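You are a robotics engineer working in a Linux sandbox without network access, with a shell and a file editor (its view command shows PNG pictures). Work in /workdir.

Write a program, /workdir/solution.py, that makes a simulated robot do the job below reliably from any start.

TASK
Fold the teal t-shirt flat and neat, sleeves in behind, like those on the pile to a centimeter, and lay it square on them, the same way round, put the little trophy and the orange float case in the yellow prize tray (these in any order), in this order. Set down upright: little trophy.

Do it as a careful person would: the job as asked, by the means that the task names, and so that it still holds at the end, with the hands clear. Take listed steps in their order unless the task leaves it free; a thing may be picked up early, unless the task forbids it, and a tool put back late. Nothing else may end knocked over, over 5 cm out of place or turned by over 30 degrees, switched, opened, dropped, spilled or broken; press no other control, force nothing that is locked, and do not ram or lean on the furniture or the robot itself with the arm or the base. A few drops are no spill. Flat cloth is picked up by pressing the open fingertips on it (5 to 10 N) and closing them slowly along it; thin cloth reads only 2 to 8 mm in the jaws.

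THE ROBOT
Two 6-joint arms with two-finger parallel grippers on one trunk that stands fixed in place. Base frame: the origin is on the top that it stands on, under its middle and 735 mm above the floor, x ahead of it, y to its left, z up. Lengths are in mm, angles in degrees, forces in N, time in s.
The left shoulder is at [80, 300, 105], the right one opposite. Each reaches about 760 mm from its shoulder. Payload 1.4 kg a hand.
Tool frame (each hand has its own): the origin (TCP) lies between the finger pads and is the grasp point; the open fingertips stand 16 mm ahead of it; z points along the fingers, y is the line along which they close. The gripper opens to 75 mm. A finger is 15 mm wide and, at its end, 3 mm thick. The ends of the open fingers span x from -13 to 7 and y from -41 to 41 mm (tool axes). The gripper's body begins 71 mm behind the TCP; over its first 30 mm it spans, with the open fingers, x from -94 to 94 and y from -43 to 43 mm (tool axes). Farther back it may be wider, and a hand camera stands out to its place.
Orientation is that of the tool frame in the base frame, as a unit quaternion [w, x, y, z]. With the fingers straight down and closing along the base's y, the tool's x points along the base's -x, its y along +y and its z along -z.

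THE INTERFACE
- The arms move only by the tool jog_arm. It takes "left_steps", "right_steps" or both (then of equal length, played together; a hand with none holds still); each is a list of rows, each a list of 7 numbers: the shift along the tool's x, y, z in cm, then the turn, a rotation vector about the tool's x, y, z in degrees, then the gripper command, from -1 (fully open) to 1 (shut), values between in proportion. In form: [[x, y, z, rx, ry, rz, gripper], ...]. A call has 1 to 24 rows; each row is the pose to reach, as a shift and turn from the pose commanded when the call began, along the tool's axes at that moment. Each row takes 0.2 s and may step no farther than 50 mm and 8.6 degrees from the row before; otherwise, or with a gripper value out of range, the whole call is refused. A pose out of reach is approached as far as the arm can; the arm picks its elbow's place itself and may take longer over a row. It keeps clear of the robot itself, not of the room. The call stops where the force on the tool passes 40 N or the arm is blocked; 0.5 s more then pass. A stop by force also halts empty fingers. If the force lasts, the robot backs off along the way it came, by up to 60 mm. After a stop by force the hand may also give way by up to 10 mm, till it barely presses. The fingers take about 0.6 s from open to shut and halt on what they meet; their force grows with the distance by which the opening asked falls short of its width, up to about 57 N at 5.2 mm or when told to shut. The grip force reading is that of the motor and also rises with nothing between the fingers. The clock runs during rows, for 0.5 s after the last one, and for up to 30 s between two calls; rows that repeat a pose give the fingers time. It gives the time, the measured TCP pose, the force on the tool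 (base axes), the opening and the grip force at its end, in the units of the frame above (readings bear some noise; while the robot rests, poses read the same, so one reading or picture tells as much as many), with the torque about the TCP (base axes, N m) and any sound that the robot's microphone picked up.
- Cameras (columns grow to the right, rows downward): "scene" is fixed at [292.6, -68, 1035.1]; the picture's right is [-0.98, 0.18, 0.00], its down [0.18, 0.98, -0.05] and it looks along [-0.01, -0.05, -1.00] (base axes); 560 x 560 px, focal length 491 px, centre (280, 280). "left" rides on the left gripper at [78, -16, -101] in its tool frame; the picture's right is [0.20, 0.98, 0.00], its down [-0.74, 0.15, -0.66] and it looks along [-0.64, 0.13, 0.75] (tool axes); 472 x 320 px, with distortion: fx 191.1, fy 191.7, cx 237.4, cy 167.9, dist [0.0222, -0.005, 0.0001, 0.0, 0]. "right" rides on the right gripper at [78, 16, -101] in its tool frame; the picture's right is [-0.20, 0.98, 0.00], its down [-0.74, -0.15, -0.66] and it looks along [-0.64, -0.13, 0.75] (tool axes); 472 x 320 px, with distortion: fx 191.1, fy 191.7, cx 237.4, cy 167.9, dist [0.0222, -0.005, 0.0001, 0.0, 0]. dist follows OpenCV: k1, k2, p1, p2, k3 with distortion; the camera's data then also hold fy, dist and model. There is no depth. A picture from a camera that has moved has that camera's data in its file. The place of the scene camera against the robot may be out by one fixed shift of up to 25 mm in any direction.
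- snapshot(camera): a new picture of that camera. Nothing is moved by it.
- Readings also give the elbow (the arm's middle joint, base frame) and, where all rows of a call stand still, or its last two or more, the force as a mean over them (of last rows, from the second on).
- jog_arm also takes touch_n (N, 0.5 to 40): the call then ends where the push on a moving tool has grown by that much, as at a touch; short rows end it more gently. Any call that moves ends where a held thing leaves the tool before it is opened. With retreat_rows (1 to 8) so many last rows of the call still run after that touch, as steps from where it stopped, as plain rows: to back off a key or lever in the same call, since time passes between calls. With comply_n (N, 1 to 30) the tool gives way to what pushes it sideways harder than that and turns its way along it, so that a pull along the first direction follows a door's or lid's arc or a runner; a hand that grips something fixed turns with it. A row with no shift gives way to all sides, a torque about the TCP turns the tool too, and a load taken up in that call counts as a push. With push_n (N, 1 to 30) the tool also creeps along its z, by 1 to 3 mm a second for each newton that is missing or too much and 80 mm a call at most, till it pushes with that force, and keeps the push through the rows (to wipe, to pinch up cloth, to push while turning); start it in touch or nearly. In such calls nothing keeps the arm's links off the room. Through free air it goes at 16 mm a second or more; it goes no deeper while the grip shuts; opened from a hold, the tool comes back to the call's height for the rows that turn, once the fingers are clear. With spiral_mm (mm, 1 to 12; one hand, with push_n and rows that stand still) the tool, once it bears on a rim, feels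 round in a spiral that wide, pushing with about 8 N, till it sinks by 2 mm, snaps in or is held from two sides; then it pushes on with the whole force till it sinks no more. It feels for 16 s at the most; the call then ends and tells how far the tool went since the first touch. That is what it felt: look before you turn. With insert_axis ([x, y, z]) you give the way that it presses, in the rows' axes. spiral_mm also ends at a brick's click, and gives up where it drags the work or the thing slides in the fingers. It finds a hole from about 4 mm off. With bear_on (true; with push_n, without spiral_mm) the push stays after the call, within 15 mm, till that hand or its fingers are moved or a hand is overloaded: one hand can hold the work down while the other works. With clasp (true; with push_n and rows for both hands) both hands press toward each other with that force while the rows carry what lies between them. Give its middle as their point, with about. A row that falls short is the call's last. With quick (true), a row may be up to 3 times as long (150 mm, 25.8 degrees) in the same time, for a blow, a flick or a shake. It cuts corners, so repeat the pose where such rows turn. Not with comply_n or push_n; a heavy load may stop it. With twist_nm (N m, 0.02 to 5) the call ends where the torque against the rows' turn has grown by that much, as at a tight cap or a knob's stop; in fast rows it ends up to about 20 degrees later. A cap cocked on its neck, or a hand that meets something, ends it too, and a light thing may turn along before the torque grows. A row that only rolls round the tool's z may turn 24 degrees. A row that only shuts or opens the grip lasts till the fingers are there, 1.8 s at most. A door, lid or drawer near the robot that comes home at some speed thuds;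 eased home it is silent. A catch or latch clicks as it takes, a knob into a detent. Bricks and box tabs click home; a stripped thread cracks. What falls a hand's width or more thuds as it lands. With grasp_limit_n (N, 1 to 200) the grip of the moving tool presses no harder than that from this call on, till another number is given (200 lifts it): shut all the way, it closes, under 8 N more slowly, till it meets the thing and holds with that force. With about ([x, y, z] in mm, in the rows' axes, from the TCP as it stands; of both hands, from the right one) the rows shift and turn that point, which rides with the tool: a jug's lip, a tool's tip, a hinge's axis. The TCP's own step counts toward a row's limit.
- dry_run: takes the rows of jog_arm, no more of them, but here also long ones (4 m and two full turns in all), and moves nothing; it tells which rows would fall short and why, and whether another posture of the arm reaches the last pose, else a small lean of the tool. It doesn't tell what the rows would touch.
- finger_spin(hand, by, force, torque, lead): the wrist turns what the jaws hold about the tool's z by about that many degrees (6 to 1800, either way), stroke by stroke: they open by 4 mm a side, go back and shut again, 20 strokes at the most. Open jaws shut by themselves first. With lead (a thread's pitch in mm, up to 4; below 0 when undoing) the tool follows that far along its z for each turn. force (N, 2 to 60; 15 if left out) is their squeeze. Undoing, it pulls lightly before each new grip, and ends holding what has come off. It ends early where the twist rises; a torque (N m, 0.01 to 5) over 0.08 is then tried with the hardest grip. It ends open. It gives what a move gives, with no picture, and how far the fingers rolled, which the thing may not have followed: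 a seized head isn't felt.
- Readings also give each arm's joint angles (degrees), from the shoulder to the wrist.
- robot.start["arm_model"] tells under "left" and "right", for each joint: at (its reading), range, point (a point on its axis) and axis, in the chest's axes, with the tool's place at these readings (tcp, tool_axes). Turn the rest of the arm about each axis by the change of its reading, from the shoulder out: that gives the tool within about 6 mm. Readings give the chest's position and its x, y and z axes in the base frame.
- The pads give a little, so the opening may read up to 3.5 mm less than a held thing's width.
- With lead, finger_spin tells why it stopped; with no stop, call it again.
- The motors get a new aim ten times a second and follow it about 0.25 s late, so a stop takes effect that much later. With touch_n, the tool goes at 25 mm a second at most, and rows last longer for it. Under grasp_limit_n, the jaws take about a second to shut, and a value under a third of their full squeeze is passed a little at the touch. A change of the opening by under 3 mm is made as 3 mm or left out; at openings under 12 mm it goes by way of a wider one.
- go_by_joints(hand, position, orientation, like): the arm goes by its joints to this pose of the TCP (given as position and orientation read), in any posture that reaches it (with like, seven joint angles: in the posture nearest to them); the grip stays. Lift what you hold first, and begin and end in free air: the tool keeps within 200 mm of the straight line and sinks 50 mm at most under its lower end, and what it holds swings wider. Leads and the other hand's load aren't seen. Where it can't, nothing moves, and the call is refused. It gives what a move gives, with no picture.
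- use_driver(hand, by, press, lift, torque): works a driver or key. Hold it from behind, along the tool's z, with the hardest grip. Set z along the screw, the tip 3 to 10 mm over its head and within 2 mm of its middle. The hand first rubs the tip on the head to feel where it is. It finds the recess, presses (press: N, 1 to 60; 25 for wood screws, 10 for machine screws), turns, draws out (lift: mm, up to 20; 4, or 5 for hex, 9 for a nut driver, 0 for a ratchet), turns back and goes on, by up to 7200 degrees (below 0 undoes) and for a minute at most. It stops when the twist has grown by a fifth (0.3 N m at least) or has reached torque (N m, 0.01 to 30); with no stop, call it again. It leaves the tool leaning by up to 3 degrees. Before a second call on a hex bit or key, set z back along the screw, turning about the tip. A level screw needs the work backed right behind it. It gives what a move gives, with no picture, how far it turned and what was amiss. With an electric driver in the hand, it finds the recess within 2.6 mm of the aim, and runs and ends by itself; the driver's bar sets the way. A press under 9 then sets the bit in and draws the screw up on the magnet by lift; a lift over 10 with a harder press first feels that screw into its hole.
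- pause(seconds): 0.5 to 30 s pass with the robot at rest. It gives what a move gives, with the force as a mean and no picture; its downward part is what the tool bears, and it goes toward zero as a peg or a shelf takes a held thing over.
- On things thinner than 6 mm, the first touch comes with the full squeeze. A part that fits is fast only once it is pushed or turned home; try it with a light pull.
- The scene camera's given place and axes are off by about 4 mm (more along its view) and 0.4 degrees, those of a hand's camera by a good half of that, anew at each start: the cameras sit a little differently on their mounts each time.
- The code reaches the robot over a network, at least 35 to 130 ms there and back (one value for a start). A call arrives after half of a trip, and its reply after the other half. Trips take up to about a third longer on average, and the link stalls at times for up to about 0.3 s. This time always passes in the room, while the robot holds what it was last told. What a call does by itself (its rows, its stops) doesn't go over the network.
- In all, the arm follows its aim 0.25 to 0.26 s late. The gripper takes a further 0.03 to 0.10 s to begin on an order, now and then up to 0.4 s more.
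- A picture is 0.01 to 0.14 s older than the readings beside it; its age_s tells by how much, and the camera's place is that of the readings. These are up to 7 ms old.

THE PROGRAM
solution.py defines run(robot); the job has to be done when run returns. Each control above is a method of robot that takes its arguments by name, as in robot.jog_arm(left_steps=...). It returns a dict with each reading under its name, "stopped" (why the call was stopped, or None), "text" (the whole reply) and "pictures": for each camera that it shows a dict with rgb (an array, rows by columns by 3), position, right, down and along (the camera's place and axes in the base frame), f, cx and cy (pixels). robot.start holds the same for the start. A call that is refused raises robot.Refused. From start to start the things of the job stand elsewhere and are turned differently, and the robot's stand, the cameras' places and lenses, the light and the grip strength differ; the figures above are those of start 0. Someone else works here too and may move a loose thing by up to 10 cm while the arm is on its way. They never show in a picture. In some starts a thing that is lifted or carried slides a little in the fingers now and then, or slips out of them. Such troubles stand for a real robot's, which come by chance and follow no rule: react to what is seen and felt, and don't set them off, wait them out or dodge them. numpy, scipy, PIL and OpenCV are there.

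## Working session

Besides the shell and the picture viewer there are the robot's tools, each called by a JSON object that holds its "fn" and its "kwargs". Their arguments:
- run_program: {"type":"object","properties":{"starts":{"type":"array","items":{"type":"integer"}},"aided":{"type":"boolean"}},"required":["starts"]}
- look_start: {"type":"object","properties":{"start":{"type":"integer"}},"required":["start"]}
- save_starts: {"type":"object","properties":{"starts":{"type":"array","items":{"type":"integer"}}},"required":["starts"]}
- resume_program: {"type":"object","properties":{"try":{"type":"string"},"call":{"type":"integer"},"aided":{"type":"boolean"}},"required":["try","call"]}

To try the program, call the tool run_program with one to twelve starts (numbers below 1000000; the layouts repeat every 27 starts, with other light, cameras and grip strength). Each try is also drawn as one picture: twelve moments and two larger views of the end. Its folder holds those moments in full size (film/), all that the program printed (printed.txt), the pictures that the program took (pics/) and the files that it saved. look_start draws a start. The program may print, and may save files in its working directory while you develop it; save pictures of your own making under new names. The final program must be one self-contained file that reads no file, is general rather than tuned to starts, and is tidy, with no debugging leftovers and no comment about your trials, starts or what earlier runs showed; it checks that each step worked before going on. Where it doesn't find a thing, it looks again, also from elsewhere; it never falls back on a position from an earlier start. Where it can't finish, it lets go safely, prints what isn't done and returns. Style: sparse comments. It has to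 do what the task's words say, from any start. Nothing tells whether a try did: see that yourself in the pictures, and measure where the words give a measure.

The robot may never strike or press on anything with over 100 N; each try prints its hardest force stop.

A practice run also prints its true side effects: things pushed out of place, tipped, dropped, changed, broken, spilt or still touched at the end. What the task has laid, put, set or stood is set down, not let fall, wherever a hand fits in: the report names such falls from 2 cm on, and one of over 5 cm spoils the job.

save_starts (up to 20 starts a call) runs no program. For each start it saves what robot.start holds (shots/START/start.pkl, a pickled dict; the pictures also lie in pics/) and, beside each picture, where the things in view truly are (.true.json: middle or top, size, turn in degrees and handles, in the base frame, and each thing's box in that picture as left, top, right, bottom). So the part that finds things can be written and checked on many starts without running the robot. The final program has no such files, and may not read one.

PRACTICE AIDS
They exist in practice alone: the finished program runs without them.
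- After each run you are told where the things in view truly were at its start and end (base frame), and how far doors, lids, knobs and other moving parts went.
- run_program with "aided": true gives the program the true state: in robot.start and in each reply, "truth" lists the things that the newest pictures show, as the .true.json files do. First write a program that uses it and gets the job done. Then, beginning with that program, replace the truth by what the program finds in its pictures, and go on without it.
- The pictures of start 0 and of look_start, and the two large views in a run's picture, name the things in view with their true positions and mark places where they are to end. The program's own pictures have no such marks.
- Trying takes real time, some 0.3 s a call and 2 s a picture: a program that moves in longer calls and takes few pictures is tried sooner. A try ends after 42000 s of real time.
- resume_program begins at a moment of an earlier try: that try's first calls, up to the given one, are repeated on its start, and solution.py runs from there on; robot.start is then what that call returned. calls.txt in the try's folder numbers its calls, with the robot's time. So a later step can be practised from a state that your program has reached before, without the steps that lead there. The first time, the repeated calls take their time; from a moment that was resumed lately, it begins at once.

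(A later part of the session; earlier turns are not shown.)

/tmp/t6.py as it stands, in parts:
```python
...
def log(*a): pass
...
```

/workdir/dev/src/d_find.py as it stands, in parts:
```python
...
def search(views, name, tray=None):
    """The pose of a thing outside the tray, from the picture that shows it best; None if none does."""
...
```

```bash
cd /workdir; cat dev/src/f_stack.py dev/src/g_main.py
```

```text
PACKET_Z = 6, 14


def shove(bot, arm, pose, goal, z=7.0, force=4.0):
    """Presses the open fingers on the packet's middle and slides and turns it to the goal."""
    a, b = with_z(pose, z), with_z(goal, z)
    angle, length = wrapped(goal[2] - pose[2]), np.linalg.norm(b - a)
    # The packet lags behind the hand, in its turn less so while it also slides.
    angle += np.clip(2 * angle, -6, 6) * (1 - 0.8 * min(1, length / 80)) + 0.06 * angle
    b = b + (b - a) * 9 / (length + 4)
    first, last = (bearing(p[:2] - arm.base) for p in (a, b))
    R = rot(Z, (first + last - angle) / 2) @ FINGERS_DOWN
    R = within_reach(arm, max((a, b), key=arm.distance) + 12 * Z, R)
    bot.travel(arm, a + 90 * Z, R)
    bot.move({arm: [Aim(a + 45 * Z, R, 70, 0)]})
    bot.trim([arm])
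    bot.move({arm: [Aim(a + 10 * Z, R, 70, 0), Aim(a, R, 70, force - 1)]}, step=15)
    level = bot.where(arm)[0][2]
    log('shove', arm.name, pose, goal, 'level', level, 'tilt', np.degrees(np.arccos(-R[2, 2])))  #D
    count = int(max(abs(angle) / 7.5, np.linalg.norm(b - a) / 22)) + 1
    bot.move({arm: [Aim(with_z(a + (b - a) * t, level), rot(Z, angle * t) @ R, 70, force) for t in np.linspace(0, 1, count + 1)]})
    rise(bot, [arm], 80)
    bot.park(arm)


def packet_on_table(bot, guess, closely=True):
    """The packet's pose and size, and the pictures of it."""
    views = [bot.scene()]
    keep(views[0], 'S_packet')  #D
    if FAKE: return np.array(guess), np.array([224, 186]), packet_views(bot, guess, 25)  #D
    score, pose = spot_packet(views, guess, 10, 160, 30)
    log('spot', pose, score)  #D
    if score < 0.85 or closely or bot.oblique:
        views += packet_views(bot, pose if score > 0.85 else guess, 25)
        score, pose = spot_packet(views, guess, 10, 160, 30)
    if score < 0.5:
        raise Trouble('the folded t-shirt was not found')
    pose, size = measure_packet(views, pose, PACKET_Z)
    log('packet', pose, size, score); state('packet', pose)  #D
    return pose, size, views


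def move_packet(bot, pose, goal, closely=False):
    shove(bot, min(bot.arms, key=lambda arm: max(arm.distance(pose), arm.distance(goal))), pose, goal)
    return packet_on_table(bot, goal, closely)


def beside(pile):
    return np.r_[placed(pile, [0, -272]), pile[2]]


def turn_round(bot, pose, pile, things):
    """Slides the packet to a free place and turns it about the same way round as the pile."""
    spots = np.stack(np.meshgrid(np.arange(220, 380, 10.0), np.arange(-80, 160, 10.0)), -1).reshape(-1, 2)
    room = min(spots, key=lambda xy: 10 * max(0, 170 - clearance(xy, things)) + 0.2 * np.linalg.norm(xy - beside(pile)[:2])
               + max(0, min(arm.distance(xy) for arm in bot.arms) - 360))
    pose = move_packet(bot, pose, np.r_[room, pose[2]])[0]
    for _ in range(4):
        pose = move_packet(bot, pose, np.r_[room, pile[2]])[0]
        if abs(wrapped(pile[2] - pose[2])) < 20:
            return pose
    raise Trouble('the folded t-shirt could not be turned round')


def bring_beside(bot, pose, pile):
    """Slides the packet square to the pile's right."""
    for _ in range(4):
        pose, size, views = move_packet(bot, pose, beside(pile), True)
        angle, off = abs(wrapped(pile[2] - pose[2])), np.abs(local(beside(pile), pose))
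        if angle < 2.5 and off[0] < 7 and off[1] < 15:
            break
    if angle > 10 or off.max() > 30:
        raise Trouble('the folded t-shirt could not be brought to the pile')
    return pose, size, views


def edge_axes(yaw, lean):
    """Closing across the packet, with the fingers leaning toward its middle."""
    return rot(Z, yaw - 90) @ rot(Y, -lean) @ rot(Z, 90) @ FINGERS_DOWN


def take_edge(bot, arm, inner, yaw, wide):
    """Pinches the packet's left edge whole: one fingertip presses at `inner`, the other closes along the table."""
    def at(gap, z, press=0):
        R = within_reach(arm, with_z(inner, 10), edge_axes(yaw, min(35, np.degrees(np.arcsin(7 / max(gap, 10))))))
        half = R[:, 1] * np.sign(R[:2, 1] @ unit(yaw + 90)) * max(gap, 8) / 2
        return Aim(with_z(inner + half[:2], z + abs(half[2])), R, gap, press)

    bot.travel(arm, *at(wide, 90)[:2])
    for z in (55, 40):
        bot.move({arm: [at(wide, z)]})
        bot.trim([arm])
    bot.move({arm: [at(wide, 10), at(wide, 0, 3)]}, step=15)
    z = min(0, bot.where(arm)[0][2] - at(wide, 0).tip[2])
    shut(bot, {arm: [at(gap, z, 6) for gap in (*np.arange(wide, 26, -6), 25, 21, 17, 13.5, 10, 5, 0, 0)]})
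    log('edge gap', bot.opening(arm), 'z', z, 'wide', wide, bot.where(arm)[0] - with_z(inner, 0))  #D


def draw_onto_pile(bot, pose, size, views, pile, inset):
    """Takes the packet by its left edge, lifts that edge over the pile and draws the rest after it."""
    arm = bot.left
    edge = np.nanmedian(np.r_[side_line(views, pose, np.arange(-28.0, 13, 4), size[1] / 2, PACKET_Z, 16), size[1] / 2])
    for deeper in inset + np.array([0, 4, 8]):
        take_edge(bot, arm, placed(pose, [3, edge - 36 - deeper]), pose[2], 48 + deeper)
        if bot.opening(arm) > 2.5:
            break
        bot.move({arm: [arm.aim.shifted(z * Z, gap=44, press=0) for z in (3, 4, 70)]})
    else:
        raise Trouble('the folded t-shirt could not be gripped')
    first, last = local(pile, bot.where(arm)[0])[1], local(pose, bot.where(arm)[0])[1] + 4
    for part in (((first, 25, 15), (first + 15, 75, 0), (-130, 112, -15), (-30, 122, -15)),
                 ((last - 45, 115, -10), (last - 15, 72, 5)), ((last, 56, 25),)):
        bot.move({arm: [Aim(with_z(placed(pile, [5, v]), z), edge_axes(pile[2], lean), 0, 0) for v, z, lean in part]}, step=25)
        check_held(bot, [arm])
        bot.trim([arm])
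        peek(bot, arm, 'over')  #D
    log('CORN hand', local(pile, bot.where(arm)[0]), last)  #D
    let_go(bot, {arm: 25 * unit(pile[2] + 90)}, 24)
    corners_log(bot, 'laid', pile)  #D


def silhouette(views, pose, points, normal, z):
    """How far an edge on top of the pile lies outside the points, from pictures that look over it from within."""
    at, out = placed(pose, points), np.tile(placed(np.r_[0, 0, pose[2]], normal), (len(points), 1))
    offsets = []
    for view in views:
        slant = ((at - view.pos[:2]) * out).sum(1) / (view.pos[2] - z)
        found, ok = find_edges(view, at, out, z, 30)
        offsets.append(((view.ground(found, z)[:, :2] - at) * out).sum(1)[ok & (slant > 0.12) & (slant < 0.7)])
    return np.concatenate(offsets)


def overhang(bot, pile):
    """How far the uppermost t-shirt's left, right, fold and collar edges lie beyond the pile's; NaN where one isn't seen."""
    views = packet_views(bot, pile, 70, TOP_LOOKS, gap=0)
    along, across = np.arange(-75.0, 91, 5), np.arange(-64.0, 65, 4)
    collar = np.column_stack([np.interp(np.abs(across), PACKET[:6, 1], PACKET[:6, 0]), across])
    edges = [([(u, 94 * side) for u in along], (0, side), 58) for side in (1, -1)] + [([(111, v) for v in across], (1, 0), 58), (collar, (-1, 0), 52)]
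    offsets = [silhouette(views, pile, *edge) for edge in edges]
    return np.array([np.median(off) if len(off) > 5 else np.nan for off in offsets])


def stack(bot, shirt, pose, pile, things):
    pose = turn_round(bot, pose, pile, things)
    pile = fit_pile(bot, pile)
    if pile is None:
        raise Trouble('the pile of t-shirts is not where it was')
    pose, size, views = bring_beside(bot, pose, pile)
    log('CORN size', size); corners_log(bot, 'before', pile)  #D
    # Where the lower half is the narrower one, the fingers have to bite deeper to get it.
    width = shirt.half[1] + shirt.half[-1]
    draw_onto_pile(bot, pose, size, views, pile, np.clip(width[126] - width[374] - 4, 0, 10))
    beyond = overhang(bot, pile)
    log('CORN beyond', beyond); packet_views(bot, pile, 70, ((60, 0, 0),), gap=0)  #D
    if np.any(np.abs(size - [229, 186]) > 12):
        raise Trouble(f'it is folded to {size[0]:.0f} by {size[1]:.0f} mm, unlike those on the pile')
    if np.isnan(beyond).sum() > 1 or np.any(np.abs(beyond) > 11):
        raise Trouble('it was not seen to lie square on the pile')


# High enough to clear the tray's rim even after a slide in the fingers, and no higher.
CARRY_Z = {TROPHY: 46.0, CASE: 60.0}


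def hand_points(tip, R, gap):
    """Points along the edges of both fingers, and under the camera."""
    edges = np.linspace(FINGER[:4] * [0.8, 0.6, 1] - [0, 0, 3], FINGER[4:], 8).reshape(-1, 3) + [0, gap / 2, 0]
    camera = [(x, y, -82) for x in (55, 75, 95) for y in (-30, 0, 30)]
    return (np.vstack([edges, edges * [1, -1, 1], camera]) - TIP) @ R.T + tip


def way_around(a, b, obstacle, room=70):
    """The places from a to b, by a detour where the straight line comes too near the obstacle."""
    def nearest(places):
        line = np.vstack([np.linspace(p, q, 30) for p, q in zip([a] + places, places)])
        return np.linalg.norm(line - obstacle, axis=1).min()

    ways = [[b]] + [[obstacle + r * unit(deg), b] for r in (85, 110, 140) for deg in range(0, 360, 20)]
    room = min(room, *(np.linalg.norm(p - obstacle) - 2 for p in (a, b)))
    return min(ways, key=lambda way: 20 * max(0, room - nearest(way)) + np.linalg.norm(np.diff([a] + way, axis=0), axis=1).sum())


def choose_grasp(arm, name, pose, others):
    """The axes and the width for gripping a small thing low down, leaning as little as may be."""
    tip, options = with_z(pose, 2), []
    outward = bearing(tip[:2] - arm.base)
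    for quarter in range(4):
        heading, width = pose[2] + 90 * quarter, SIZES[name][1 - quarter % 2]
        for lean in range(0, 51, 3) if abs(wrapped(heading - outward)) < 100 else []:
            R = tool_axes(heading, lean)
            if arm.reaches(tip + (CARRY_Z[name] + 6) * Z, R) and not arm.cramped(tip, R):
                room = clearance(hand_points(tip, R, width + 24), others)
                options.append((lean + 0.4 * width + 0.1 * abs(wrapped(heading - outward)) + 5 * max(0, 10 - room), R, width))
                break
    if not options:
        raise Trouble(f'the {name} is out of reach')
    return min(options, key=lambda option: option[0])[1:]


def look_closely(bot, arm, name, near, floor=0.0):
    view = bot.look(arm)
    pose, fit = locate([view], name, near, 110, floor)
    keep(view, 'r_close_' + name.split()[-1]); log('close', name, pose, round(fit, 2), 'true', truth_of(name))  #D
    if FAKE: return np.array(near)  #D
    if fit < LEAST_FIT[name]:
        raise Trouble(f'the {name} is not where it was')
    return pose


def pick(bot, arm, name, pose, others):
    """Grips a small thing low down and lifts it; tells where the fingers were and how wide it is."""
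    for _ in range(5):
        R, width = choose_grasp(arm, name, pose, others)
        gap = min(75, width + 30)
        if np.linalg.norm(arm.aim.tip[:2] - pose[:2]) > 1 and arm.aim.tip[2] < 80:
            bot.move({arm: [arm.aim.but(tip=with_z(arm.aim.tip, 85))]})
        bot.travel(arm, with_z(pose, 85), R)
        bot.move({arm: [arm.aim.but(gap=gap)] * 2})
        seen = look_closely(bot, arm, name, pose)
        moved, pose = np.linalg.norm(seen[:2] - pose[:2]), seen
        if moved > 15:
            continue
        R, width = choose_grasp(arm, name, pose, others)
        gap = min(75, width + 30)
        for z in (64, 36):
            bot.move({arm: [Aim(with_z(pose, z), R, gap, 0)]})
            bot.trim([arm])
        seen = look_closely(bot, arm, name, pose)
        moved, pose = np.linalg.norm(seen[:2] - pose[:2]), seen
        if moved < 8:
            break
    else:
        raise Trouble(f'the {name} did not stay in its place')
    bot.move({arm: [Aim(with_z(pose, 18), R, gap, 0)]})
    bot.trim([arm])
    bot.move({arm: [Aim(with_z(pose, 5), R, gap, 0), Aim(with_z(pose, 2), R, gap, 1.5)]})
    grip = Aim(with_z(pose, bot.where(arm)[0][2] + 1), R, gap, 0)
    bot.move({arm: [grip]})
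    for _ in range(4):
        before = bot.opening(arm)
        bot.move({arm: [grip.but(gap=0)] * 4}, grasp_limit_n=20)
        if before - bot.opening(arm) < 1:
            break
    grip = grip.but(tip=with_z(pose, bot.where(arm)[0][2]), gap=0)
    log('grip', name, grip.tip, 'gap', bot.opening(arm), 'tilt', np.degrees(np.arccos(-R[2, 2])))  #D
    if FAKE: bot.read[arm.name + '_finger_gap'] = width  #D
    if not width - 4.5 < bot.opening(arm) < width + 3:
        raise Trouble(f'the {name} was not gripped squarely')
    bot.move({arm: [grip.shifted(10 * Z), grip.shifted(CARRY_Z[name] * Z)]}, step=15)
    return grip, width


def carry_way(arm, goal, avoid):
    """The aims that take a held thing level to the goal, done turning before the hand comes near its own foot."""
    start = arm.aim
    corners = [start.tip[:2]] + ([goal.tip[:2]] if avoid is None else way_around(start.tip[:2], goal.tip[:2], avoid[:2]))
    line = np.vstack([np.linspace(a, b, int(np.linalg.norm(b - a) / 22) + 2)[1:] for a, b in zip(corners, corners[1:])])
    turned = next((k for k, xy in enumerate(line, 1) if k > 1 and arm.distance(xy) < 260), len(line))
    turned = max(1, min(turned, len(line) - 2))
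    return [start.toward(goal, min(1, k / turned)).but(tip=with_z(xy, goal.tip[2])) for k, xy in enumerate(line, 1)]


def slots(arm, name, grip, width, tray, others):
    """The places in the tray for a held thing, with the hand's axes there, the roomiest first."""
    inside = np.array(SIZES[TRAY][:2]) / 2 - 4
    length = sum(SIZES[name][:2]) - width
    body = np.array([(a * length, b * width, 5) for a in np.linspace(-0.5, 0.5, 7) for b in np.linspace(-0.5, 0.5, 7)])
    shape = np.vstack([body @ rot(Z, bearing(grip.R[:2, 1]) + 90).T, hand_points(grip.tip[2] * Z, grip.R, width + 10)]) + TRAY_FLOOR * Z
    first = all(clearance(pose[None, :2], [(tray, SIZES[TRAY])]) > 0 for pose, _ in others)
    options = []
    for angle in tray[2] - bearing(grip.R[:2, 1]) + np.arange(0, 360, 15):
        for slot in with_z(placed(tray, [(u, v) for u in (-18, 0, 18) for v in range(-36, 37, 6)]), 0):
            points = shape @ rot(Z, angle).T + slot
            room = min((inside - np.abs(local(tray, points[points[:, 2] < 31]))).min(), clearance(points, others))
            off = abs(wrapped(bearing(grip.R[:2, 1]) + angle - 90 - bearing(slot[:2] - arm.base)))
            along = local(tray, points[:len(body)])[:, 1]
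            spare = max(along.min(), -along.max())
            if room > 2 and off < 118 and (spare > -10 or not first):
                merit = min(room, 9) + 0.2 * spare + 0.01 * arm.distance(slot) * (name == TROPHY) if first else min(room, 14)
                options.append((0.02 * off - merit, slot, rot(Z, angle) @ grip.R))
    return [option[1:] for option in sorted(options, key=lambda option: option[0])]


def choose_slot(bot, arm, options, grip, height, avoid):
    """The first of the places that the arm can get to; None if this grip allows none."""
    for slot, R in options[:120]:
        if not arm.cramped(slot, R) and all(arm.reaches(slot + z * Z, R) for z in (5, height + 6)):
            goal = Aim(slot + (grip.tip[2] + height) * Z, R, 0, 0)
            inward = with_z(arm.base - slot[:2], 0) / arm.distance(slot)
            if bot.can_follow(arm, carry_way(arm, goal, avoid) + [goal.shifted(8 * inward - height * Z)]):
                return slot, R
    return None


def nearer_place(arm, grip, height, others):
    """A free place on the table from which a thing can be gripped upright, and the hand's axes there."""
    places = [np.array([x, y, 0.0]) for x in range(340, 481, 20) for y in range(-380, -100, 20)]
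    for place in sorted(places, key=lambda p: 3 * max(0, 90 - clearance(p[None, :2], others)) + abs(arm.distance(p) - 400)):
        R = rot(Z, bearing(place[:2] - arm.base) - bearing(grip.tip[:2] - arm.base)) @ grip.R
        if all(arm.reaches(place + z * Z, R) for z in (2, height + 6)):
            return place, R
    return with_z(grip.tip, 0), grip.R


def lower(bot, arm, goal, level):
    """Lowers the held thing till it stands; False, with the thing raised again, if it stands too high."""
    for z in (level + 36, level + 24, level + 16, level + 8, level - 1):
        if z > level + 20:
            bot.trim([arm])
        bot.move({arm: [goal.but(tip=with_z(goal.tip, z), press=2 * (z < level))]}, step=8)
        if bot.where(arm)[0][2] > z + 4.5:
            break
    log('set', bot.where(arm)[0] - with_z(goal.tip, level), bot.opening(arm))  #D
    if bot.where(arm)[0][2] < level + 19:
        return True
    bot.move({arm: [goal]})
    return False


def leave(bot, arm, width):
    rest = arm.aim.but(tip=with_z(arm.aim.tip, bot.where(arm)[0][2] + 1), press=0)
    bot.move({arm: [rest, rest.but(gap=width + 8), rest.but(gap=width + 8)]})
    bot.move({arm: [rest.shifted(z * Z, gap=width + wider) for z, wider in ((6, 10), (14, 16), (40, 16), (85, 16))]}, step=25)
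    peek(bot, arm, 'set')  #D
    bot.park(arm)


def moved_tray(views, tray):
    """The tray's new pose if the pictures clearly show that it has been moved, else None."""
    seen, fit = locate(views, TRAY, tray, 110)
    before = fit_score([(view, colour_votes(view, tray)) for view in views], SHAPES[TRAY], tray, 0.0, halo=1.0)
    log('tray', seen, round(fit, 2), round(before, 2), 'true', truth_of(TRAY))  #D
    if fit > max(LEAST_FIT[TRAY], before + 0.14) and np.linalg.norm(seen[:2] - tray[:2]) > 8:
        return np.r_[seen[:2], tray[2] + wrapped(seen[2] - tray[2], 180)]
    return None


def put_in_tray(bot, name, found):
    arm, tray, height = bot.right, found[TRAY], CARRY_Z[name]
    others = {other: (found[other], SIZES[other]) for other in found if other not in (name, TRAY)}
    avoid = found.get(TROPHY) if name == CASE else None
    grip, width = pick(bot, arm, name, found[name], [*others.values(), (tray, SIZES[TRAY])])
    for attempt in range(5):
        slot = choose_slot(bot, arm, slots(arm, name, grip, width, tray, others.values()), grip, height, avoid) if attempt < 4 else None
        place, R = slot or nearer_place(arm, grip, height, [*others.values(), (tray, SIZES[TRAY])])
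        goal = Aim(with_z(place, grip.tip[2] + height), R, 0, 0)
        way, views = carry_way(arm, goal, avoid), []
        # The held thing hides the tray's far rim at the end of the way, but not shortly before.
        for part in filter(None, (way[:-3], way[-3:])):
            bot.move({arm: part})
            views.append(bot.look(arm))
            keep(views[-1], 'r_tray')  #D
        if FAKE: bot.read[arm.name + '_finger_gap'] = width  #D
        if abs(bot.opening(arm) - width) > 6:
            raise Slip(f'the {name} slipped out of the fingers')
        seen = moved_tray(views + [bot.scene()], tray) if slot else None
        if seen is None and lower(bot, arm, goal, grip.tip[2] + TRAY_FLOOR * bool(slot)):
            return leave(bot, arm, width)
        if seen is not None:
            for other, (pose, size) in others.items():
                if clearance(pose[None, :2], [(tray, SIZES[TRAY])]) < 0:
                    others[other] = np.r_[placed(seen, local(tray, pose)), pose[2] + seen[2] - tray[2]], size
            tray = seen
    raise Trouble(f'no place was found for the {name}')


def fill_tray(bot):
    handled, closely = [], False
    for attempt in range(8):
        found, inside = survey(bot, handled, closely)
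        if FAKE: inside = [TROPHY, CASE][:attempt]  #D
        left = [name for name in (TROPHY, CASE) if name not in inside]
        ready = [name for name in left if name in found and TRAY in found]
        if attempt == 7 or not ready:
            break
        name = min(ready, key=lambda name: (handled.count(name) // 3, bot.right.distance(found[name])))
        handled.append(name)
        try:
            put_in_tray(bot, name, found)
        except Trouble as trouble:
            log('trouble', trouble)  #D
            withdraw(bot, 60)
            closely = True
    if left:
        raise Trouble('not seen standing in the tray: ' + ', '.join(left))


def withdraw(bot, gap):
    """Sets down what the hands hold, opens them and takes them away."""
    for arm in bot.arms:
        bot.adopt(arm, arm.aim.gap)
        if arm.aim.gap == 0 and bot.opening(arm) > 0.8:
            with suppress(Trouble, bot.robot.Refused):
                bot.move({arm: [arm.aim.but(tip=with_z(arm.aim.tip, min(arm.aim.tip[2], 5)))]}, touch_n=5)
    for arm in bot.arms:
        for _ in range(2):
            with suppress(Trouble, bot.robot.Refused):
                bot.adopt(arm, arm.aim.gap)
                if arm.aim.tip[2] < 190:
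                    wide = max(min(gap, bot.opening(arm) + 25), bot.opening(arm))
                    bot.move({arm: [arm.aim.shifted(z * Z, gap=wide) for z in (1, 2, 3, max(10, 95 - arm.aim.tip[2]))]})
                bot.park(arm)
                break


def do_shirt(bot):
    pose = calibrate(bot)
    save_cal(bot)  #D
    pile = find_pile(bot, pose)
    pole = [(np.array([0, 0, deg]), (92, 38, 999)) for deg in range(0, 180, 45)]
    things = [(at, SIZES[name]) for name, at in survey(bot)[0].items()] + pole + [(pile, PILE_SIZE + [6, 16, 0])]
    shirt = Shirt(pose)
    stack(bot, shirt, fold(bot, shirt, things), pile, things)


def run(robot):
    bot = Bot(robot)
    for job, step in (('the t-shirt', do_shirt), ('the prize tray', fill_tray)):
        try:
            step(bot)
        except (Trouble, robot.Refused, ArithmeticError, LookupError, ValueError, cv2.error) as trouble:
            log('FAILED', __import__('traceback').format_exc())  #D
            print(f'Not done, {job}: {trouble}')
            withdraw(bot, 30)
```

```bash
cd /workdir; ls runs | tail -12; grep -n -B14 -A12 "FAILED" runs/066_start637/log.txt | cut -c1-260 | head -70; cat dev/dbg.py | head -80
```

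```text
065_start637
066_start124
066_start205
066_start212
066_start259
066_start294
066_start367
066_start637
066_start664
066_start671
066_start672
066_start691
166-[1515]  t=166.9 r aim=[ 179.9 -198.6   65. ] d=[1.4 1.7 0.1] dr=[ 0.4 -0.5 -0.2] F=[1.7 0.3 2.4] gap=30.2 gf=0.2 
167-[1523]  t=168.9 l aim=[ 501.  -104.8   65. ] d=[4.5 0.2 6.1] dr=[-0.6 -0.5  0.1] F=[ 6.7 -6.8  2.8] gap=72.0 gf=0.1 
168-[1527]  t=170.3 r aim=[ 179.9 -198.6   34. ] d=[ 0.1  0.7 -0. ] dr=[ 0.1  0.  -0.3] F=[0.6 0.  1.8] gap=27.3 gf=0.0 
169-[1527]  t=170.3 l aim=[ 501.  -104.8   34. ] d=[0.2 1.3 0.9] dr=[-1.3 -1.5 -0.3] F=[-1.6  3.5  0.3] gap=27.5 gf=0.2 
170-[1531]  t=171.3 r aim=[ 179.9 -198.6   22. ] d=[-0.7  0.1  1. ] dr=[ 0.1  0.  -0.2] F=[0.4 0.  1.8] gap=27.3 gf=0.1 
171-[1531]  t=171.3 l aim=[ 501.  -104.8   22. ] d=[ 1.1 -0.3  1. ] dr=[-0.9 -1.  -0.2] F=[-0.6 -0.5  0.4] gap=27.5 gf=0.0 
172-[1574]  t=172.4 r aim=[ 179.9 -198.6    0. ] d=[-0.3 -0.5  0.4] dr=[-0.1  0.  -0.3] F=[1.2 1.2 4.7] gap=27.3 gf=0.0 
173-[1574]  t=172.4 l aim=[ 501.  -104.8    0. ] d=[ 2.5 -0.5  6. ] dr=[-0.1 -0.7  0.1] F=[0.2 0.5 4.2] gap=27.5 gf=0.4 
174-[1717]  t=174.4 r aim=[ 182.9 -185.     0.4] d=[-2.5 -4.9 -0.6] dr=[-1.   0.4  0.2] F=[ 0.2 -2.8  5.3] gap=1.9 gf=49.0 
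175-[1717]  t=174.4 l aim=[504.5 -91.2   6. ] d=[ 1.6 -9.7 -0.4] dr=[-1.  -1.  -0.3] F=[ 0.3 -3.2  5.6] gap=1.7 gf=1.9 
176-[1717] gaps [1.9, 1.7]
177-[1717] grips [238.3 147.5] ends [-33.7  35.4]
178-[1823]  t=176.9 r aim=[ 182.1 -100.1   95. ] d=[ 2.2 -3.1 -2.8] dr=[-0.2 -0.2 -0.3] F=[ 0.1 -0.7 -1.8] gap=1.9 gf=48.8 
179-[1823]  t=176.9 l aim=[504.4 -73.2  35. ] d=[ 1.8 -2.3 -4. ] dr=[-0.2 -0.1  0.3] F=[ 2.1 -3.2 -0.2] gap=0.0 gf=43.0 
180:[1823] FAILED Traceback (most recent call last):
181-  File "solution.py", line 1692, in run
182-    step(bot)
183-    ~~~~^^^^^
184-  File "solution.py", line 1685, in do_shirt
185-    stack(bot, shirt, fold(bot, shirt, things), pile, things)
186-                      ~~~~^^^^^^^^^^^^^^^^^^^^
187-  File "solution.py", line 1269, in fold
188-    views = fold_side(bot, shirt, side)
189-  File "solution.py", line 1184, in fold_side
190-    view, sure = draw([[at(k, t / 16) for t in part] for k in (0, 1)])
191-                 ~~~~^^^^^^^^^^^^^^^^^^^^^^^^^^^^^^^^^^^^^^^^^^^^^^^^^
192-  File "solution.py", line 1178, in draw


import json, os, pickle, time
np.set_printoptions(precision=1, suppress=True, linewidth=200)
T0 = time.time()
LAST = {}


def log(*a):
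    with open('log.txt', 'a') as f:
        print(f'[{time.time() - T0:.0f}]', *a, file=f)


_check = Bot.check
def check(self, arms):
    for arm in arms:
        tip, R = self.where(arm)
        log(f" t={self.read['t']:.1f} {arm.name[0]} aim={arm.aim[0]} d={tip - arm.aim[0]} dr={turn_vector(R @ arm.aim.R.T)} F={np.array(self.read[arm.name + '_ft_force'])} gap={self.opening(arm)} gf={self.read[arm.name + '_gripper_force']}", self.read['stopped'] or '')
        with open('joints.txt', 'a') as f:
            print(json.dumps([arm.name, arm.asked[2].tolist(), self.joints(arm).tolist(), self.read[arm.name + '_ft_force'], tip.tolist(), arm.aim[0].tolist(), self.read[arm.name + '_moment']]), file=f)
    if self.read['stopped'] or 'reach' in self.read['text'] or 'short' in self.read['text']:
        log([l for l in self.read['text'].split('\n') if 'reach' in l or 'stop' in l or 'short' in l])
    _check(self, arms)
Bot.check = check


def snapshot(self, camera):
    r = self.robot.snapshot(camera=camera)
    LAST['truth'] = r.get('truth', [])
    for t in LAST['truth']:
        if 'centre' in t: LAST.setdefault('all', {})[t['name'] + str(t['name'].startswith('folded') and t['centre'][2] > 20)] = t
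    return View(r['pictures'][camera])
Bot.snapshot = snapshot


def keep(view, tag):
    LAST['k'] = LAST.get('k', 0) + 1
    os.makedirs('v', exist_ok=True)
    name = f"v/{LAST['k']:02d}_{tag}"
    cv2.imwrite(name + '.png', view.rgb[:, :, ::-1])
    pickle.dump(dict(pos=view.pos, R=view.R, f=view.f, c=view.c, k=view.k, truth=LAST.get('truth'), all=LAST.get('all'), free=view.free > 0), open(name + '.pkl', 'wb'))
    log('pic', name)
    return view


def true_shirt():
    return [t for t in LAST['truth'] if t['name'] == 'teal t-shirt'][0]


def show(bot, tag, view=None):
    keep(view or bot.scene(), 'S_' + tag)
    try:
        t = true_shirt()
        log(tag, {k: t[k] for k in t if k not in ('name', 'box', 'corners')})
    except IndexError:
        pass


def peek(bot, arm, tag):
    keep(bot.look(arm), arm.name[0] + '_' + tag)


def true_frame(side):
    t = true_shirt()
    k = 0 if side > 0 else 1
    seen = np.array([t['neck'], t['own_corners'][k], t['own_corners'][3 - k]])[:, :2]
    model = np.array([(0, 0), (434, 166.5 * side), (88, 252 * side)])
    return least_squares(lambda x: (placed(x, model) - seen).ravel(), np.r_[seen[0], 0]).x


def variant(robot):
    return VAR.get(round(float(robot.start['pictures']['scene']['f']), 1), '{}')


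def save_cal(bot):
    pickle.dump((bot.scene_error, bot.left.errors, bot.right.errors), open('cal.pkl', 'wb'))
    log('cal', bot.scene_error, bot.left.errors, bot.right.errors)


FAKE = os.environ.get('FAKE')
```

```bash
cd /workdir; cat > /tmp/gf.py <<'E'
import glob,re,numpy as np
rows=[]
for f in sorted(glob.glob('runs/0[4-6]*_start*/log.txt')):
    L=open(f).read().split('\n')
    for i,l in enumerate(L):
        if ' gaps [' in l:
            n=l.count(',')+1
            for k in range(n):
                a=L[i-n+k]; b=L[i-2*n+k]
                try:
                    gap=float(re.search(r'gap=([-\d.]+)',a)[1]); gf=float(re.search(r'gf=([-\d.]+)',a)[1])
                    d=[float(x) for x in re.search(r' d=\[(.*?)\]',b)[1].split()]
                    aim=[float(x) for x in re.search(r' aim=\[(.*?)\]',b)[1].split()]
                    F=[float(x) for x in re.search(r' F=\[(.*?)\]',a)[1].split()]
                    nxt=[x for x in L[i+1:i+6] if ' t=' in x and x.split()[2]==a.split()[2]][0]
                    g2=float(re.search(r'gap=([-\d.]+)',nxt)[1])
                    rows.append((f[5:18],a.split()[2],aim[0],aim[2],d[2],gap,gf,F[2],g2))
                except Exception as e: pass
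print(len(rows))
A=np.array([r[2:] for r in rows])
hem=A[:,0]>400
print('hem dz',np.percentile(A[hem,2],[0,1,5,50,95,99,100]))
print('other dz',np.percentile(A[~hem,2],[0,1,5,50,95,99,100]))
print('gf',np.percentile(A[:,4],[0,1,2,5,10,50,100]))
for r in rows:
    if r[6]<25 or r[5]<1.0 or r[8]<1.0 or r[4]>4.5: print(r)
E
python3 /tmp/gf.py | head -70
```

```text
635
hem dz [-1.7   -0.584  1.09   4.     7.21   7.942  8.4  ]
other dz [-2.5   -1.825 -1.025  2.3    5.4    6.4    6.9  ]
gf [ 0.6    5.934  7.104  9.98  35.14  53.8   60.5  ]
('040_start12/l', 'r', 512.9, 0.0, 3.8, 0.0, 43.9, 5.3, 25.9)
('040_start12/l', 'r', 509.3, 0.0, 4.9, 2.9, 7.5, 6.3, 2.9)
('043_start1/lo', 'l', 104.9, 3.0, -1.0, 3.6, 7.4, 5.4, 2.2)
('043_start1/lo', 'r', 112.8, 3.0, 1.6, 3.5, 7.7, 6.9, 3.2)
('043_start10/l', 'r', 497.6, 0.0, 5.1, 1.5, 55.6, 6.4, 1.2)
('043_start10/l', 'l', 103.0, 3.0, 4.9, 3.8, 8.5, 6.9, 3.2)
('043_start10/l', 'r', 102.4, 3.0, 4.8, 3.0, 55.4, 5.6, 3.0)
('043_start11/l', 'r', 496.9, 0.0, 4.7, 0.0, 42.5, 4.2, 22.0)
('043_start11/l', 'r', 493.5, 0.0, 5.1, 1.8, 47.1, 7.5, 1.8)
('043_start11/l', 'l', 505.3, 0.0, 3.9, 1.1, 0.8, 6.1, 0.8)
('043_start11/l', 'r', 101.1, 3.0, 5.0, 2.7, 55.0, 8.5, 2.5)
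('043_start13/l', 'r', 495.8, 0.0, 5.7, 2.4, 6.5, 3.6, 1.6)
('043_start13/l', 'r', 181.6, 0.0, 0.9, 0.0, 38.5, 6.0, 28.1)
('043_start13/l', 'r', 182.7, 0.0, 1.0, 2.2, 8.2, 6.4, 2.1)
('043_start13/l', 'l', 108.8, 3.0, 5.8, 2.1, 58.1, 6.5, 1.9)
('043_start17/l', 'l', 493.5, 0.0, 5.1, 0.0, 41.4, 5.0, 22.0)
('043_start17/l', 'l', 490.1, 0.0, 4.7, 0.0, 41.8, 5.9, 21.7)
('043_start17/l', 'l', 486.7, 0.0, 4.5, 0.0, 32.6, 8.5, 22.0)
('043_start17/l', 'l', 483.3, 0.0, 4.6, 0.0, 16.4, 7.9, 22.4)
('043_start18/l', 'l', 105.5, 3.0, 5.1, 2.5, 50.4, 7.7, 2.5)
('043_start19/l', 'l', 176.9, 0.0, -0.4, 0.0, 24.9, 5.9, 28.0)
('043_start23/l', 'l', 165.5, 0.0, 0.7, 1.1, 53.5, 8.7, 0.9)
('043_start3/lo', 'r', 497.2, 0.0, 5.6, 1.8, 51.3, 6.3, 1.8)
('043_start3/lo', 'l', 504.8, 0.0, 3.3, 0.0, 39.9, 6.3, 21.9)
('043_start3/lo', 'l', 501.2, 0.0, 3.1, 0.0, 14.0, 6.7, 21.6)
('043_start3/lo', 'l', 497.6, 0.0, 3.0, 0.0, 11.4, 8.9, 21.9)
('043_start3/lo', 'l', 494.0, 0.0, 3.0, 0.0, 25.3, 9.3, 21.9)
('043_start4/lo', 'l', 491.6, 0.0, 2.7, 0.0, 12.4, 7.7, 28.0)
('043_start4/lo', 'l', 181.5, 0.0, 4.7, 2.2, 57.5, 7.9, 2.1)
('043_start4/lo', 'l', 114.7, 3.0, 5.2, 2.0, 56.7, 7.0, 2.0)
('043_start4/lo', 'r', 104.5, 3.0, 4.9, 2.4, 56.6, 7.0, 2.1)
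('043_start5/lo', 'r', 497.0, 0.0, 0.8, 2.5, 7.6, 6.3, 2.5)
('043_start5/lo', 'l', 501.5, 0.0, 4.0, 0.0, 41.8, 4.5, 22.1)
('043_start5/lo', 'l', 498.1, 0.0, 4.0, 0.0, 41.4, 6.7, 21.6)
('043_start5/lo', 'l', 494.7, 0.0, 3.2, 0.0, 31.1, 7.5, 21.8)
('043_start5/lo', 'l', 491.4, 0.0, 4.4, 0.0, 28.5, 8.4, 21.8)
('043_start8/lo', 'r', 495.4, 0.0, 1.7, 0.0, 0.6, 6.6, 28.0)
('043_start8/lo', 'l', 501.9, 0.0, 7.1, 1.4, 2.3, 7.0, 0.8)
('045_start0/lo', 'r', 496.9, 0.0, 6.3, 0.0, 44.4, 4.6, 27.9)
('045_start0/lo', 'r', 493.5, 0.0, 7.1, 2.2, 57.0, 6.4, 2.2)
('045_start12/l', 'r', 501.5, 0.0, 4.9, 1.9, 57.3, 6.5, 1.9)
('045_start12/l', 'l', 498.2, 0.0, 5.8, 1.9, 57.1, 4.9, 1.9)
('045_start14/l', 'r', 495.8, 0.0, -0.5, 3.6, 6.7, 6.4, 3.4)
('045_start14/l', 'r', 173.7, 0.0, 1.7, 2.5, 5.7, 10.2, 2.5)
('045_start15/l', 'l', 513.3, 0.0, 4.9, 0.0, 45.1, 5.2, 27.6)
('045_start15/l', 'l', 509.9, 0.0, 5.3, 1.8, 58.9, 6.0, 1.8)
('045_start16/l', 'r', 504.2, 0.0, 5.2, 2.0, 35.1, 6.1, 1.7)
('045_start16/l', 'r', 107.3, 3.0, 5.1, 3.1, 52.8, 4.4, 3.1)
('045_start21/l', 'l', 495.0, 0.0, 4.8, 1.8, 51.5, 7.2, 1.8)
('045_start21/l', 'r', 500.1, 0.0, 6.9, 2.2, 52.6, 6.7, 2.2)
('045_start21/l', 'r', 101.1, 3.0, 5.8, 2.5, 45.0, 6.1, 2.5)
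('045_start22/l', 'l', 501.5, 0.0, 4.6, 2.1, 13.6, 8.2, 1.8)
('045_start22/l', 'l', 109.5, 3.0, 4.6, 2.1, 34.5, 5.7, 2.1)
('045_start24/l', 'l', 498.2, 0.0, 7.3, 2.2, 56.8, 5.0, 1.9)
('045_start24/l', 'r', 119.7, 3.0, 2.8, 3.8, 7.2, 8.4, 2.6)
('045_start7/lo', 'r', 496.4, 0.0, 6.6, 0.0, 41.7, 6.6, 27.9)
('045_start7/lo', 'r', 492.9, 0.0, 7.5, 2.3, 54.0, 8.0, 2.3)
('045_start7/lo', 'l', 108.3, 3.0, 4.0, 3.6, 8.3, 6.2, 1.9)
('045_start7/lo', 'r', 119.4, 3.0, 5.7, 2.9, 53.8, 6.8, 2.7)
('045_start9/lo', 'l', 492.6, 0.0, 5.8, 1.9, 45.5, 5.7, 1.7)
('045_start9/lo', 'r', 498.1, 0.0, 4.8, 2.2, 43.1, 4.9, 2.2)
('045_start9/lo', 'l', 110.3, 3.0, 5.5, 2.6, 49.2, 5.9, 2.4)
('051_start1/lo', 'l', 114.9, 3.0, -2.2, 3.6, 5.8, 5.8, 2.1)
('051_start11/l', 'r', 494.5, 0.0, 5.4, 0.0, 42.0, 5.3, 28.0)
('051_start11/l', 'r', 491.1, 0.0, 4.9, 1.8, 54.8, 7.0, 1.8)
('051_start11/l', 'r', 125.3, 3.0, 4.8, 2.8, 54.0, 7.2, 2.7)
```

```bash
cd /workdir; cat dev/f2.py; python3 dev/f2.py 066 065 2>&1 | cut -c1-220 | head -60; sed -n 80,140p dev/dbg.py
```

```text
import sys,glob,re,numpy as np
np.set_printoptions(precision=0,suppress=True,linewidth=200)
import warnings; warnings.simplefilter('ignore')
def arr(s): return np.array([float(x) for x in s.split()])
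for r in sys.argv[1:]:
  for d in sorted(glob.glob(f'/workdir/runs/{r}_start*')):
    L=[re.sub(r'^\[\d+\] ','',l) for l in open(d+'/log.txt')]
    gi=[i for i,l in enumerate(L) if l.startswith('grips')]; fi=[i for i,l in enumerate(L) if l.startswith('fold ')]
    if len(fi)<2: continue
    out=[]
    W=0
    for g,f in zip(gi,fi):
        seg=L[g:f+1]
        tr=[arr(re.search(r'\[(.*?)\]',l).group(1)) for l in [[l for l in L[:g] if l.startswith('track')][-1]]+seg if l.startswith('track')] if any(l.startswith('track') for l in L[:g]) else None
        ov=[arr(re.search(r'\[(.*?)\]',l).group(1)) for l in seg if l.startswith('over')]
        ends=arr(re.findall(r'\[(.*?)\]',L[g])[1])
        top=re.search(r"'top_z': ([\d.]+)",[l for l in seg if l.startswith('flap')][0]).group(1)
        side=int(L[f].split()[1]); v=np.abs(arr(re.search(r'\[(.*?)\]',L[f]).group(1))); W=W+v
        sl=(tr[-1]-tr[0])*[1,-side,-side] if tr else np.zeros(3)
        out.append(f"s{side:2d} e{ends[1]:3.0f} ov{np.nanmean(ov[0][6:10]) if ov else np.nan:4.0f} sl{sl[0]:3.0f},{sl[1]:3.0f},{sl[2]:4.1f} top{float(top):3.0f}")
    t=[re.search(r'top ([\d.]+)',l).group(1) for l in L if 'STATE packet' in l]
    print(d[-11:].rjust(11),' | '.join(out),'W',W[[1,5,8,10]],'pk',t[-1] if t else '')
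66_start124 s 1 e 38 ov nan sl  7, -6,-0.2 top 23 | s-1 e 38 ov nan sl 22,-19, 2.9 top 41 W [170.  nan 158. 153.] pk 43.0
66_start205 s 1 e 37 ov nan sl  5,-12, 0.2 top 22 | s-1 e 45 ov nan sl 21,-26, 5.5 top 26 W [173. 176. 170. 160.] pk 35.0
66_start212 s 1 e 38 ov nan sl  3, -7,-0.7 top 21 | s-1 e 30 ov nan sl 16,-16, 3.8 top 32 W [172. 165. 165. 164.] pk 38.0
66_start259 s 1 e 40 ov nan sl 10, -6,-1.9 top 31 | s-1 e 32 ov nan sl 16,-23, 5.1 top 29 W [173. 178. 180. 181.] pk 31.0
66_start294 s 1 e 43 ov nan sl 11,-11,-1.3 top 27 | s-1 e 31 ov  -3 sl 14,-21, 4.1 top 24 W [180. 183. 187. 188.] pk 32.0
66_start367 s 1 e 39 ov nan sl  8,-10, 0.7 top 21 | s-1 e 33 ov nan sl 10,-10, 0.6 top 23 W [171. 178. 182. 180.] pk 34.0
66_start664 s 1 e 42 ov  -4 sl  5, -7,-0.3 top 22 | s-1 e 32 ov nan sl  4, -8,-0.4 top 26 W [173. 174. 173. 169.] pk 31.0
66_start671 s 1 e 39 ov nan sl  4, -6,-0.2 top 27 | s-1 e 44 ov   8 sl  5,-12, 2.5 top 25 W [174. 174. 171. 168.] pk 33.0
66_start672 s 1 e 39 ov   2 sl  8,-10, 0.6 top 20 | s-1 e 30 ov  11 sl 16,-16, 3.8 top 25 W [179. 183. 181. 174.] pk 31.0
66_start691 s 1 e 38 ov   2 sl  5, -3,-0.9 top 22 | s-1 e 30 ov nan sl 14,-12, 1.9 top 25 W [178. 179. 175. 168.] pk 30.0
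65_start124 s 1 e 40 ov nan sl  3, -4,-0.4 top 23 | s-1 e 33 ov nan sl 24,-18, 1.9 top 38 W [166.  nan  nan  nan] pk 
65_start178 s 1 e 40 ov   7 sl 12,-12, 1.6 top 20 | s-1 e 30 ov nan sl 14,-16, 2.8 top 27 W [176. 177. 174. 167.] pk 32.0
65_start200 s 1 e 40 ov   3 sl  6,-12, 1.4 top 21 | s-1 e 35 ov   4 sl 16,-20, 5.2 top 25 W [178. 178. 175. 168.] pk 33.0
65_start201 s 1 e 39 ov   6 sl 10,-13, 1.7 top 20 | s-1 e 32 ov  -7 sl  8,-14, 2.0 top 32 W [176. 169. 174. 173.] pk 36.0
65_start204 s 1 e 39 ov   4 sl  6,-10, 0.5 top 22 | s-1 e 34 ov  12 sl  7,-12, 0.1 top 25 W [171. 176. 176. 172.] pk 38.0
65_start205 s 1 e 39 ov nan sl  4,-12, 0.2 top 21 | s-1 e 41 ov nan sl 16,-17, 2.7 top 28 W [166. 174. 171. 166.] pk 33.0
65_start212 s 1 e 37 ov nan sl  4, -8,-0.6 top 21 | s-1 e 44 ov nan sl 15,-16, 3.8 top 25 W [176. 177. 174. 171.] pk 36.0
65_start253 s 1 e 40 ov  -0 sl  6, -6, 0.2 top 26 | s-1 e 32 ov nan sl 17,-20, 4.8 top 26 W [182. 183. 179. 170.] pk 31.0
65_start286 s 1 e 38 ov nan sl  7,-10, 0.6 top 24 | s-1 e 39 ov  12 sl  5,-11, 0.4 top 26 W [168. 175. 176. 172.] pk 36.0
65_start294 s 1 e 44 ov nan sl  7, -9,-1.2 top 27 | s-1 e 44 ov nan sl 33,-35,11.2 top 28 W [181. 180. 175. 167.] pk 36.0
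65_start556 s 1 e 38 ov   3 sl  5, -6,-0.2 top 28 | s-1 e 31 ov nan sl  9, -9, 0.9 top 26 W [176. 176. 173. 166.] pk 32.0
65_start637 s 1 e 39 ov nan sl  4,-10,-0.4 top 26 | s-1 e 40 ov nan sl 21,-20, 4.4 top 35 W [169.  nan  nan 147.] pk 45.0
FAKE = os.environ.get('FAKE')


def resume(robot, start, cal):
    first = robot.start
    robot.start = pickle.load(open(f'/workdir/shots/{start}/start.pkl', 'rb'))
    bot = Bot(robot)
    if not FAKE:
        bot.scene_error, bot.left.errors, bot.right.errors = pickle.load(open(f'/workdir/runs/{cal}/cal.pkl', 'rb'))
    bot.read = robot.pause(seconds=0.5)
    for arm in bot.arms:
        bot.adopt(arm, 30)
        bot.park(arm)
    return bot


def nth():
    """How many tries have been made since the build."""
    return 0 if FAKE else max(int(d[:3]) for d in os.listdir('/workdir/runs') if os.path.exists(f'/workdir/runs/{d}/printed.txt')) - BUILT - 1


def truth_of(name):
    t = [t for t in LAST.get('all', {}).values() if t['name'] == name]
    if not t: return np.full(3, np.nan)
    t = max(t, key=lambda t: t['centre'][2])
    return np.r_[t['centre'][:2], t.get('yaw', 0)]


def true_pile():
    return truth_of('folded teal t-shirt') - [0, 0, 90]


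def state(tag, frame):
    a = LAST.get('all', {})
    if 'teal t-shirtFalse' in a:
        t = a['teal t-shirtFalse']
        log('STATE', tag, 'centre', local(frame, t['centre']), 'neck', local(frame, t['neck']), 'top', t['top_z'], 'corners', local(frame, np.array(t['own_corners'])).ravel(),
            'pile', *[np.r_[local(frame, a[k]['centre']), a[k]['yaw'] - 90 - frame[2]] for k in ('folded teal t-shirtTrue', 'folded teal t-shirtFalse') if k in a])


def corners_log(bot, tag, pile, arm=None):
    keep(bot.scene(), 'S_' + tag)
    if FAKE: return
    if 'teal t-shirtFalse' not in LAST.get('all', {}): return
    t = LAST['all']['teal t-shirtFalse']
    c = np.array(t['corners']); l = local(pile, c); o = np.argsort(bearing_all(l - l.mean(0)))
    log('CORN', tag, *np.round(np.c_[l, c[:, 2]][o]).astype(int), 'neck', np.round(np.r_[local(pile, t['neck']), t['neck'][2]]), 'hem', np.round(np.c_[local(pile, np.array(t['own_corners'][:2])), np.array(t['own_corners'])[:2, 2]]).ravel(), 'top', t['top_z'], 'pile', local(pile, true_pile()), round(true_pile()[2] - pile[2]))


def bearing_all(l):
    return np.arctan2(l[:, 1], l[:, 0])




def side_looks(bot, pile):
    arm = bot.left
    for uv, heading in (((0, -150), 90), ((-165, -10), 0)):
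        with suppress(Trouble):
            tip = with_z(placed(pile, uv), 45)
            R = tool_axes(pile[2] + heading, 32)
```

```bash
cd /workdir; for d in runs/066_start* runs/065_start* runs/056_start*; do echo -n "${d#runs/} "; grep -h -E "\] (pulls|held|CORN size)" $d/log.txt 2>/dev/null| sed -E 's/^\[[0-9]+\] //; s/pulls/p/; s/ +/ /g' | tr '\n' ' '; echo; done | cut -c1-200 | head -24; grep -h "CORN laid" runs/066_start*/log.txt | cut -c1-220
```

```text
066_start124 p [10.8 16.2] p [0. 0.] held [-44. 22.7] p [11 11] p [4 4] held [-44.2 23.6] CORN size [226.7 178.1] 
066_start205 p [11.5 16.6] p [0. 0.] held [-47.3 20.9] p [ 7.8 14.7] p [0.5 0.3] held [-37.1 30.7] CORN size [227.7 175.3] 
066_start212 p [10.8 16.2] p [0. 0.] held [-43.1 20.8] p [11 11] p [4 4] held [-47.6 15.3] CORN size [228.7 183.5] 
066_start259 p [10.8 16.2] p [0. 0.] held [-46.7 27.3] p [11 11] p [4 4] held [-43.4 18.1] CORN size [228.8 186.1] 
066_start294 p [10.8 16.2] p [0. 0.] held [-44. 28.8] p [0.7 0. ] p [4 4] held [-44. 26.8] CORN size [230.2 190.4] 
066_start367 p [10.8 16.2] p [0. 0.] held [-45.5 25.8] p [16. 19.] p [4 4] held [-59.3 12.4] CORN size [231. 188.5] 
066_start637 p [10.8 16.2] p [0. 0.] held [-44.5 26.3] 
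066_start664 p [1. 0.] p [0. 0.] held [-37.4 40.7] p [24.5 23.5] p [0. 0.] held [-62.3 8.9] CORN size [232.6 182.5] 
066_start671 p [10.8 16.2] p [0. 0.] held [-44.6 22.9] p [22.1 12.8] p [7.9 0. ] held [-66.8 29.2] CORN size [228.3 181.3] 
066_start672 p [7.8 4.6] p [6.5 0.7] held [-47.5 34.3] p [14.6 20.1] p [2. 0.] held [-52.2 18.4] CORN size [228.2 188.5] 
066_start691 p [6.1 6.5] p [3.6 0. ] held [-44.7 31.5] p [11 11] p [4 4] held [-48.4 16.9] CORN size [227.7 187.5] 
065_start124 p [10.8 16.2] p [0. 0.] held [-42.4 25. ] p [11 11] p [4 4] held [-51.7 17.9] 
065_start178 p [11.2 13.8] p [1.1 3.3] held [-45.7 25.8] p [10.8 16.2] p [0. 0.] held [-45.8 12.8] CORN size [229.4 183.2] 
065_start200 p [ 6.6 10.8] p [3.6 0. ] held [-44.9 31.3] p [15.4 10.5] p [8.6 0. ] held [-57.3 31. ] CORN size [228.6 180.2] 
065_start201 p [ 7.5 11.7] p [0. 1.8] held [-42.1 27. ] p [0. 0.] p [0. 0.] held [-40.2 30.9] CORN size [227.4 184.9] 
065_start204 p [ 8.6 11.7] p [3.9 0. ] held [-44.3 27.7] p [21.4 22.1] p [4 4] held [-58.4 8.8] CORN size [226.9 180.1] 
065_start205 p [11. 16.3] p [0. 0.] held [-46.4 22.6] p [17.7 20.8] p [10.4 6.1] held [-53.7 34.4] CORN size [230. 178.] 
065_start212 p [10.8 16.2] p [0. 0.] held [-42.4 20.2] p [11 11] p [4 4] held [-50.3 29.7] CORN size [230.9 184.2] 
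065_start253 p [6.1 0. ] p [3.6 0. ] held [-45.8 39.4] p [12.7 17.1] p [0. 0.] held [-45.4 17. ] CORN size [227.9 186.3] 
065_start286 p [10.8 16.2] p [0. 0.] held [-46.2 22.3] p [22.5 19.5] p [4.6 0. ] held [-57.8 20.5] CORN size [230.9 184.6] 
065_start294 p [10.8 16.2] p [0. 0.] held [-44.1 28.9] p [11 11] p [4 4] held [-50.2 30.5] CORN size [227.7 183.6] 
065_start556 p [7.5 2.9] p [5.5 0.1] held [-48. 33.1] p [11 11] p [4 4] held [-48.3 17.9] CORN size [229.2 182.4] 
065_start637 p [10.8 16.2] p [0. 0.] held [-45.2 24.2] p [10.8 16.2] p [4 4] held [-47.7 40.6] CORN size [227.9 182.2] 
056_start109 
[4514] CORN laid [-94 -98  57] [108 -81  71] [87 67 51] [-100   71   50] neck [-104.  -16.   43.] hem [-77. -34.  58. -75.   2.  56.] top 84.0 pile [-3.2  3.7] 3
[4461] CORN laid [ -89 -100   61] [107 -88  59] [101  74  47] [-102   69   49] neck [-106.  -10.   43.] hem [-76. -25.  53. -63.   9.  51.] top 79.0 pile [-1.1  3.2] 2
[4472] CORN laid [-85 -97  55] [112 -86  54] [105  90  69] [-116   49   43] neck [-102.   -6.   43.] hem [-70. -14.  51. -64.  16.  52.] top 78.0 pile [-0.2  2.6] 1
[4459] CORN laid [-90 -98  54] [111 -95  54] [101  80  53] [-107   68   53] neck [-105.  -15.   43.] hem [-72. -49.  51. -70.  17.  49.] top 78.0 pile [-2.2  3.2] 1
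[4419] CORN laid [ -85 -105   41] [116 -96  54] [108  80  57] [-99  75  43] neck [-105.  -12.   43.] hem [-70. -47.  51. -65.  34.  49.] top 78.0 pile [0.  3.3] 1
[4226] CORN laid [ -95 -102   61] [107 -95  59] [95 88 60] [-109   75   46] neck [-111.   -9.   43.] hem [-71. -31.  52. -76.  26.  52.] top 73.0 pile [-4.5  4.4] 2
[4155] CORN laid [-96 -98  58] [114 -95  53] [108  80  60] [-119   52   41] neck [-107.   -5.   43.] hem [-60. -38.  52. -58.  17.  52.] top 75.0 pile [-1.4  4.8] 2
[4329] CORN laid [-85 -97  52] [116 -92  69] [111  80  57] [-98  75  53] neck [-99.  -4.  43.] hem [-63. -22.  53. -64.  14.  51.] top 76.0 pile [0.8 1.7] 0
[4381] CORN laid [-79 -97  57] [125 -85  59] [108  99  47] [-91  78  53] neck [-95.  -3.  48.] hem [-62. -31.  51. -63.  20.  55.] top 77.0 pile [1.8 5.1] 2
[4426] CORN laid [ -94 -103   55] [113 -91  51] [98 91 57] [-106   78   44] neck [-109.  -13.   43.] hem [-68. -45.  52. -64.  12.  51.] top 76.0 pile [-3.9  4.2] 2
```

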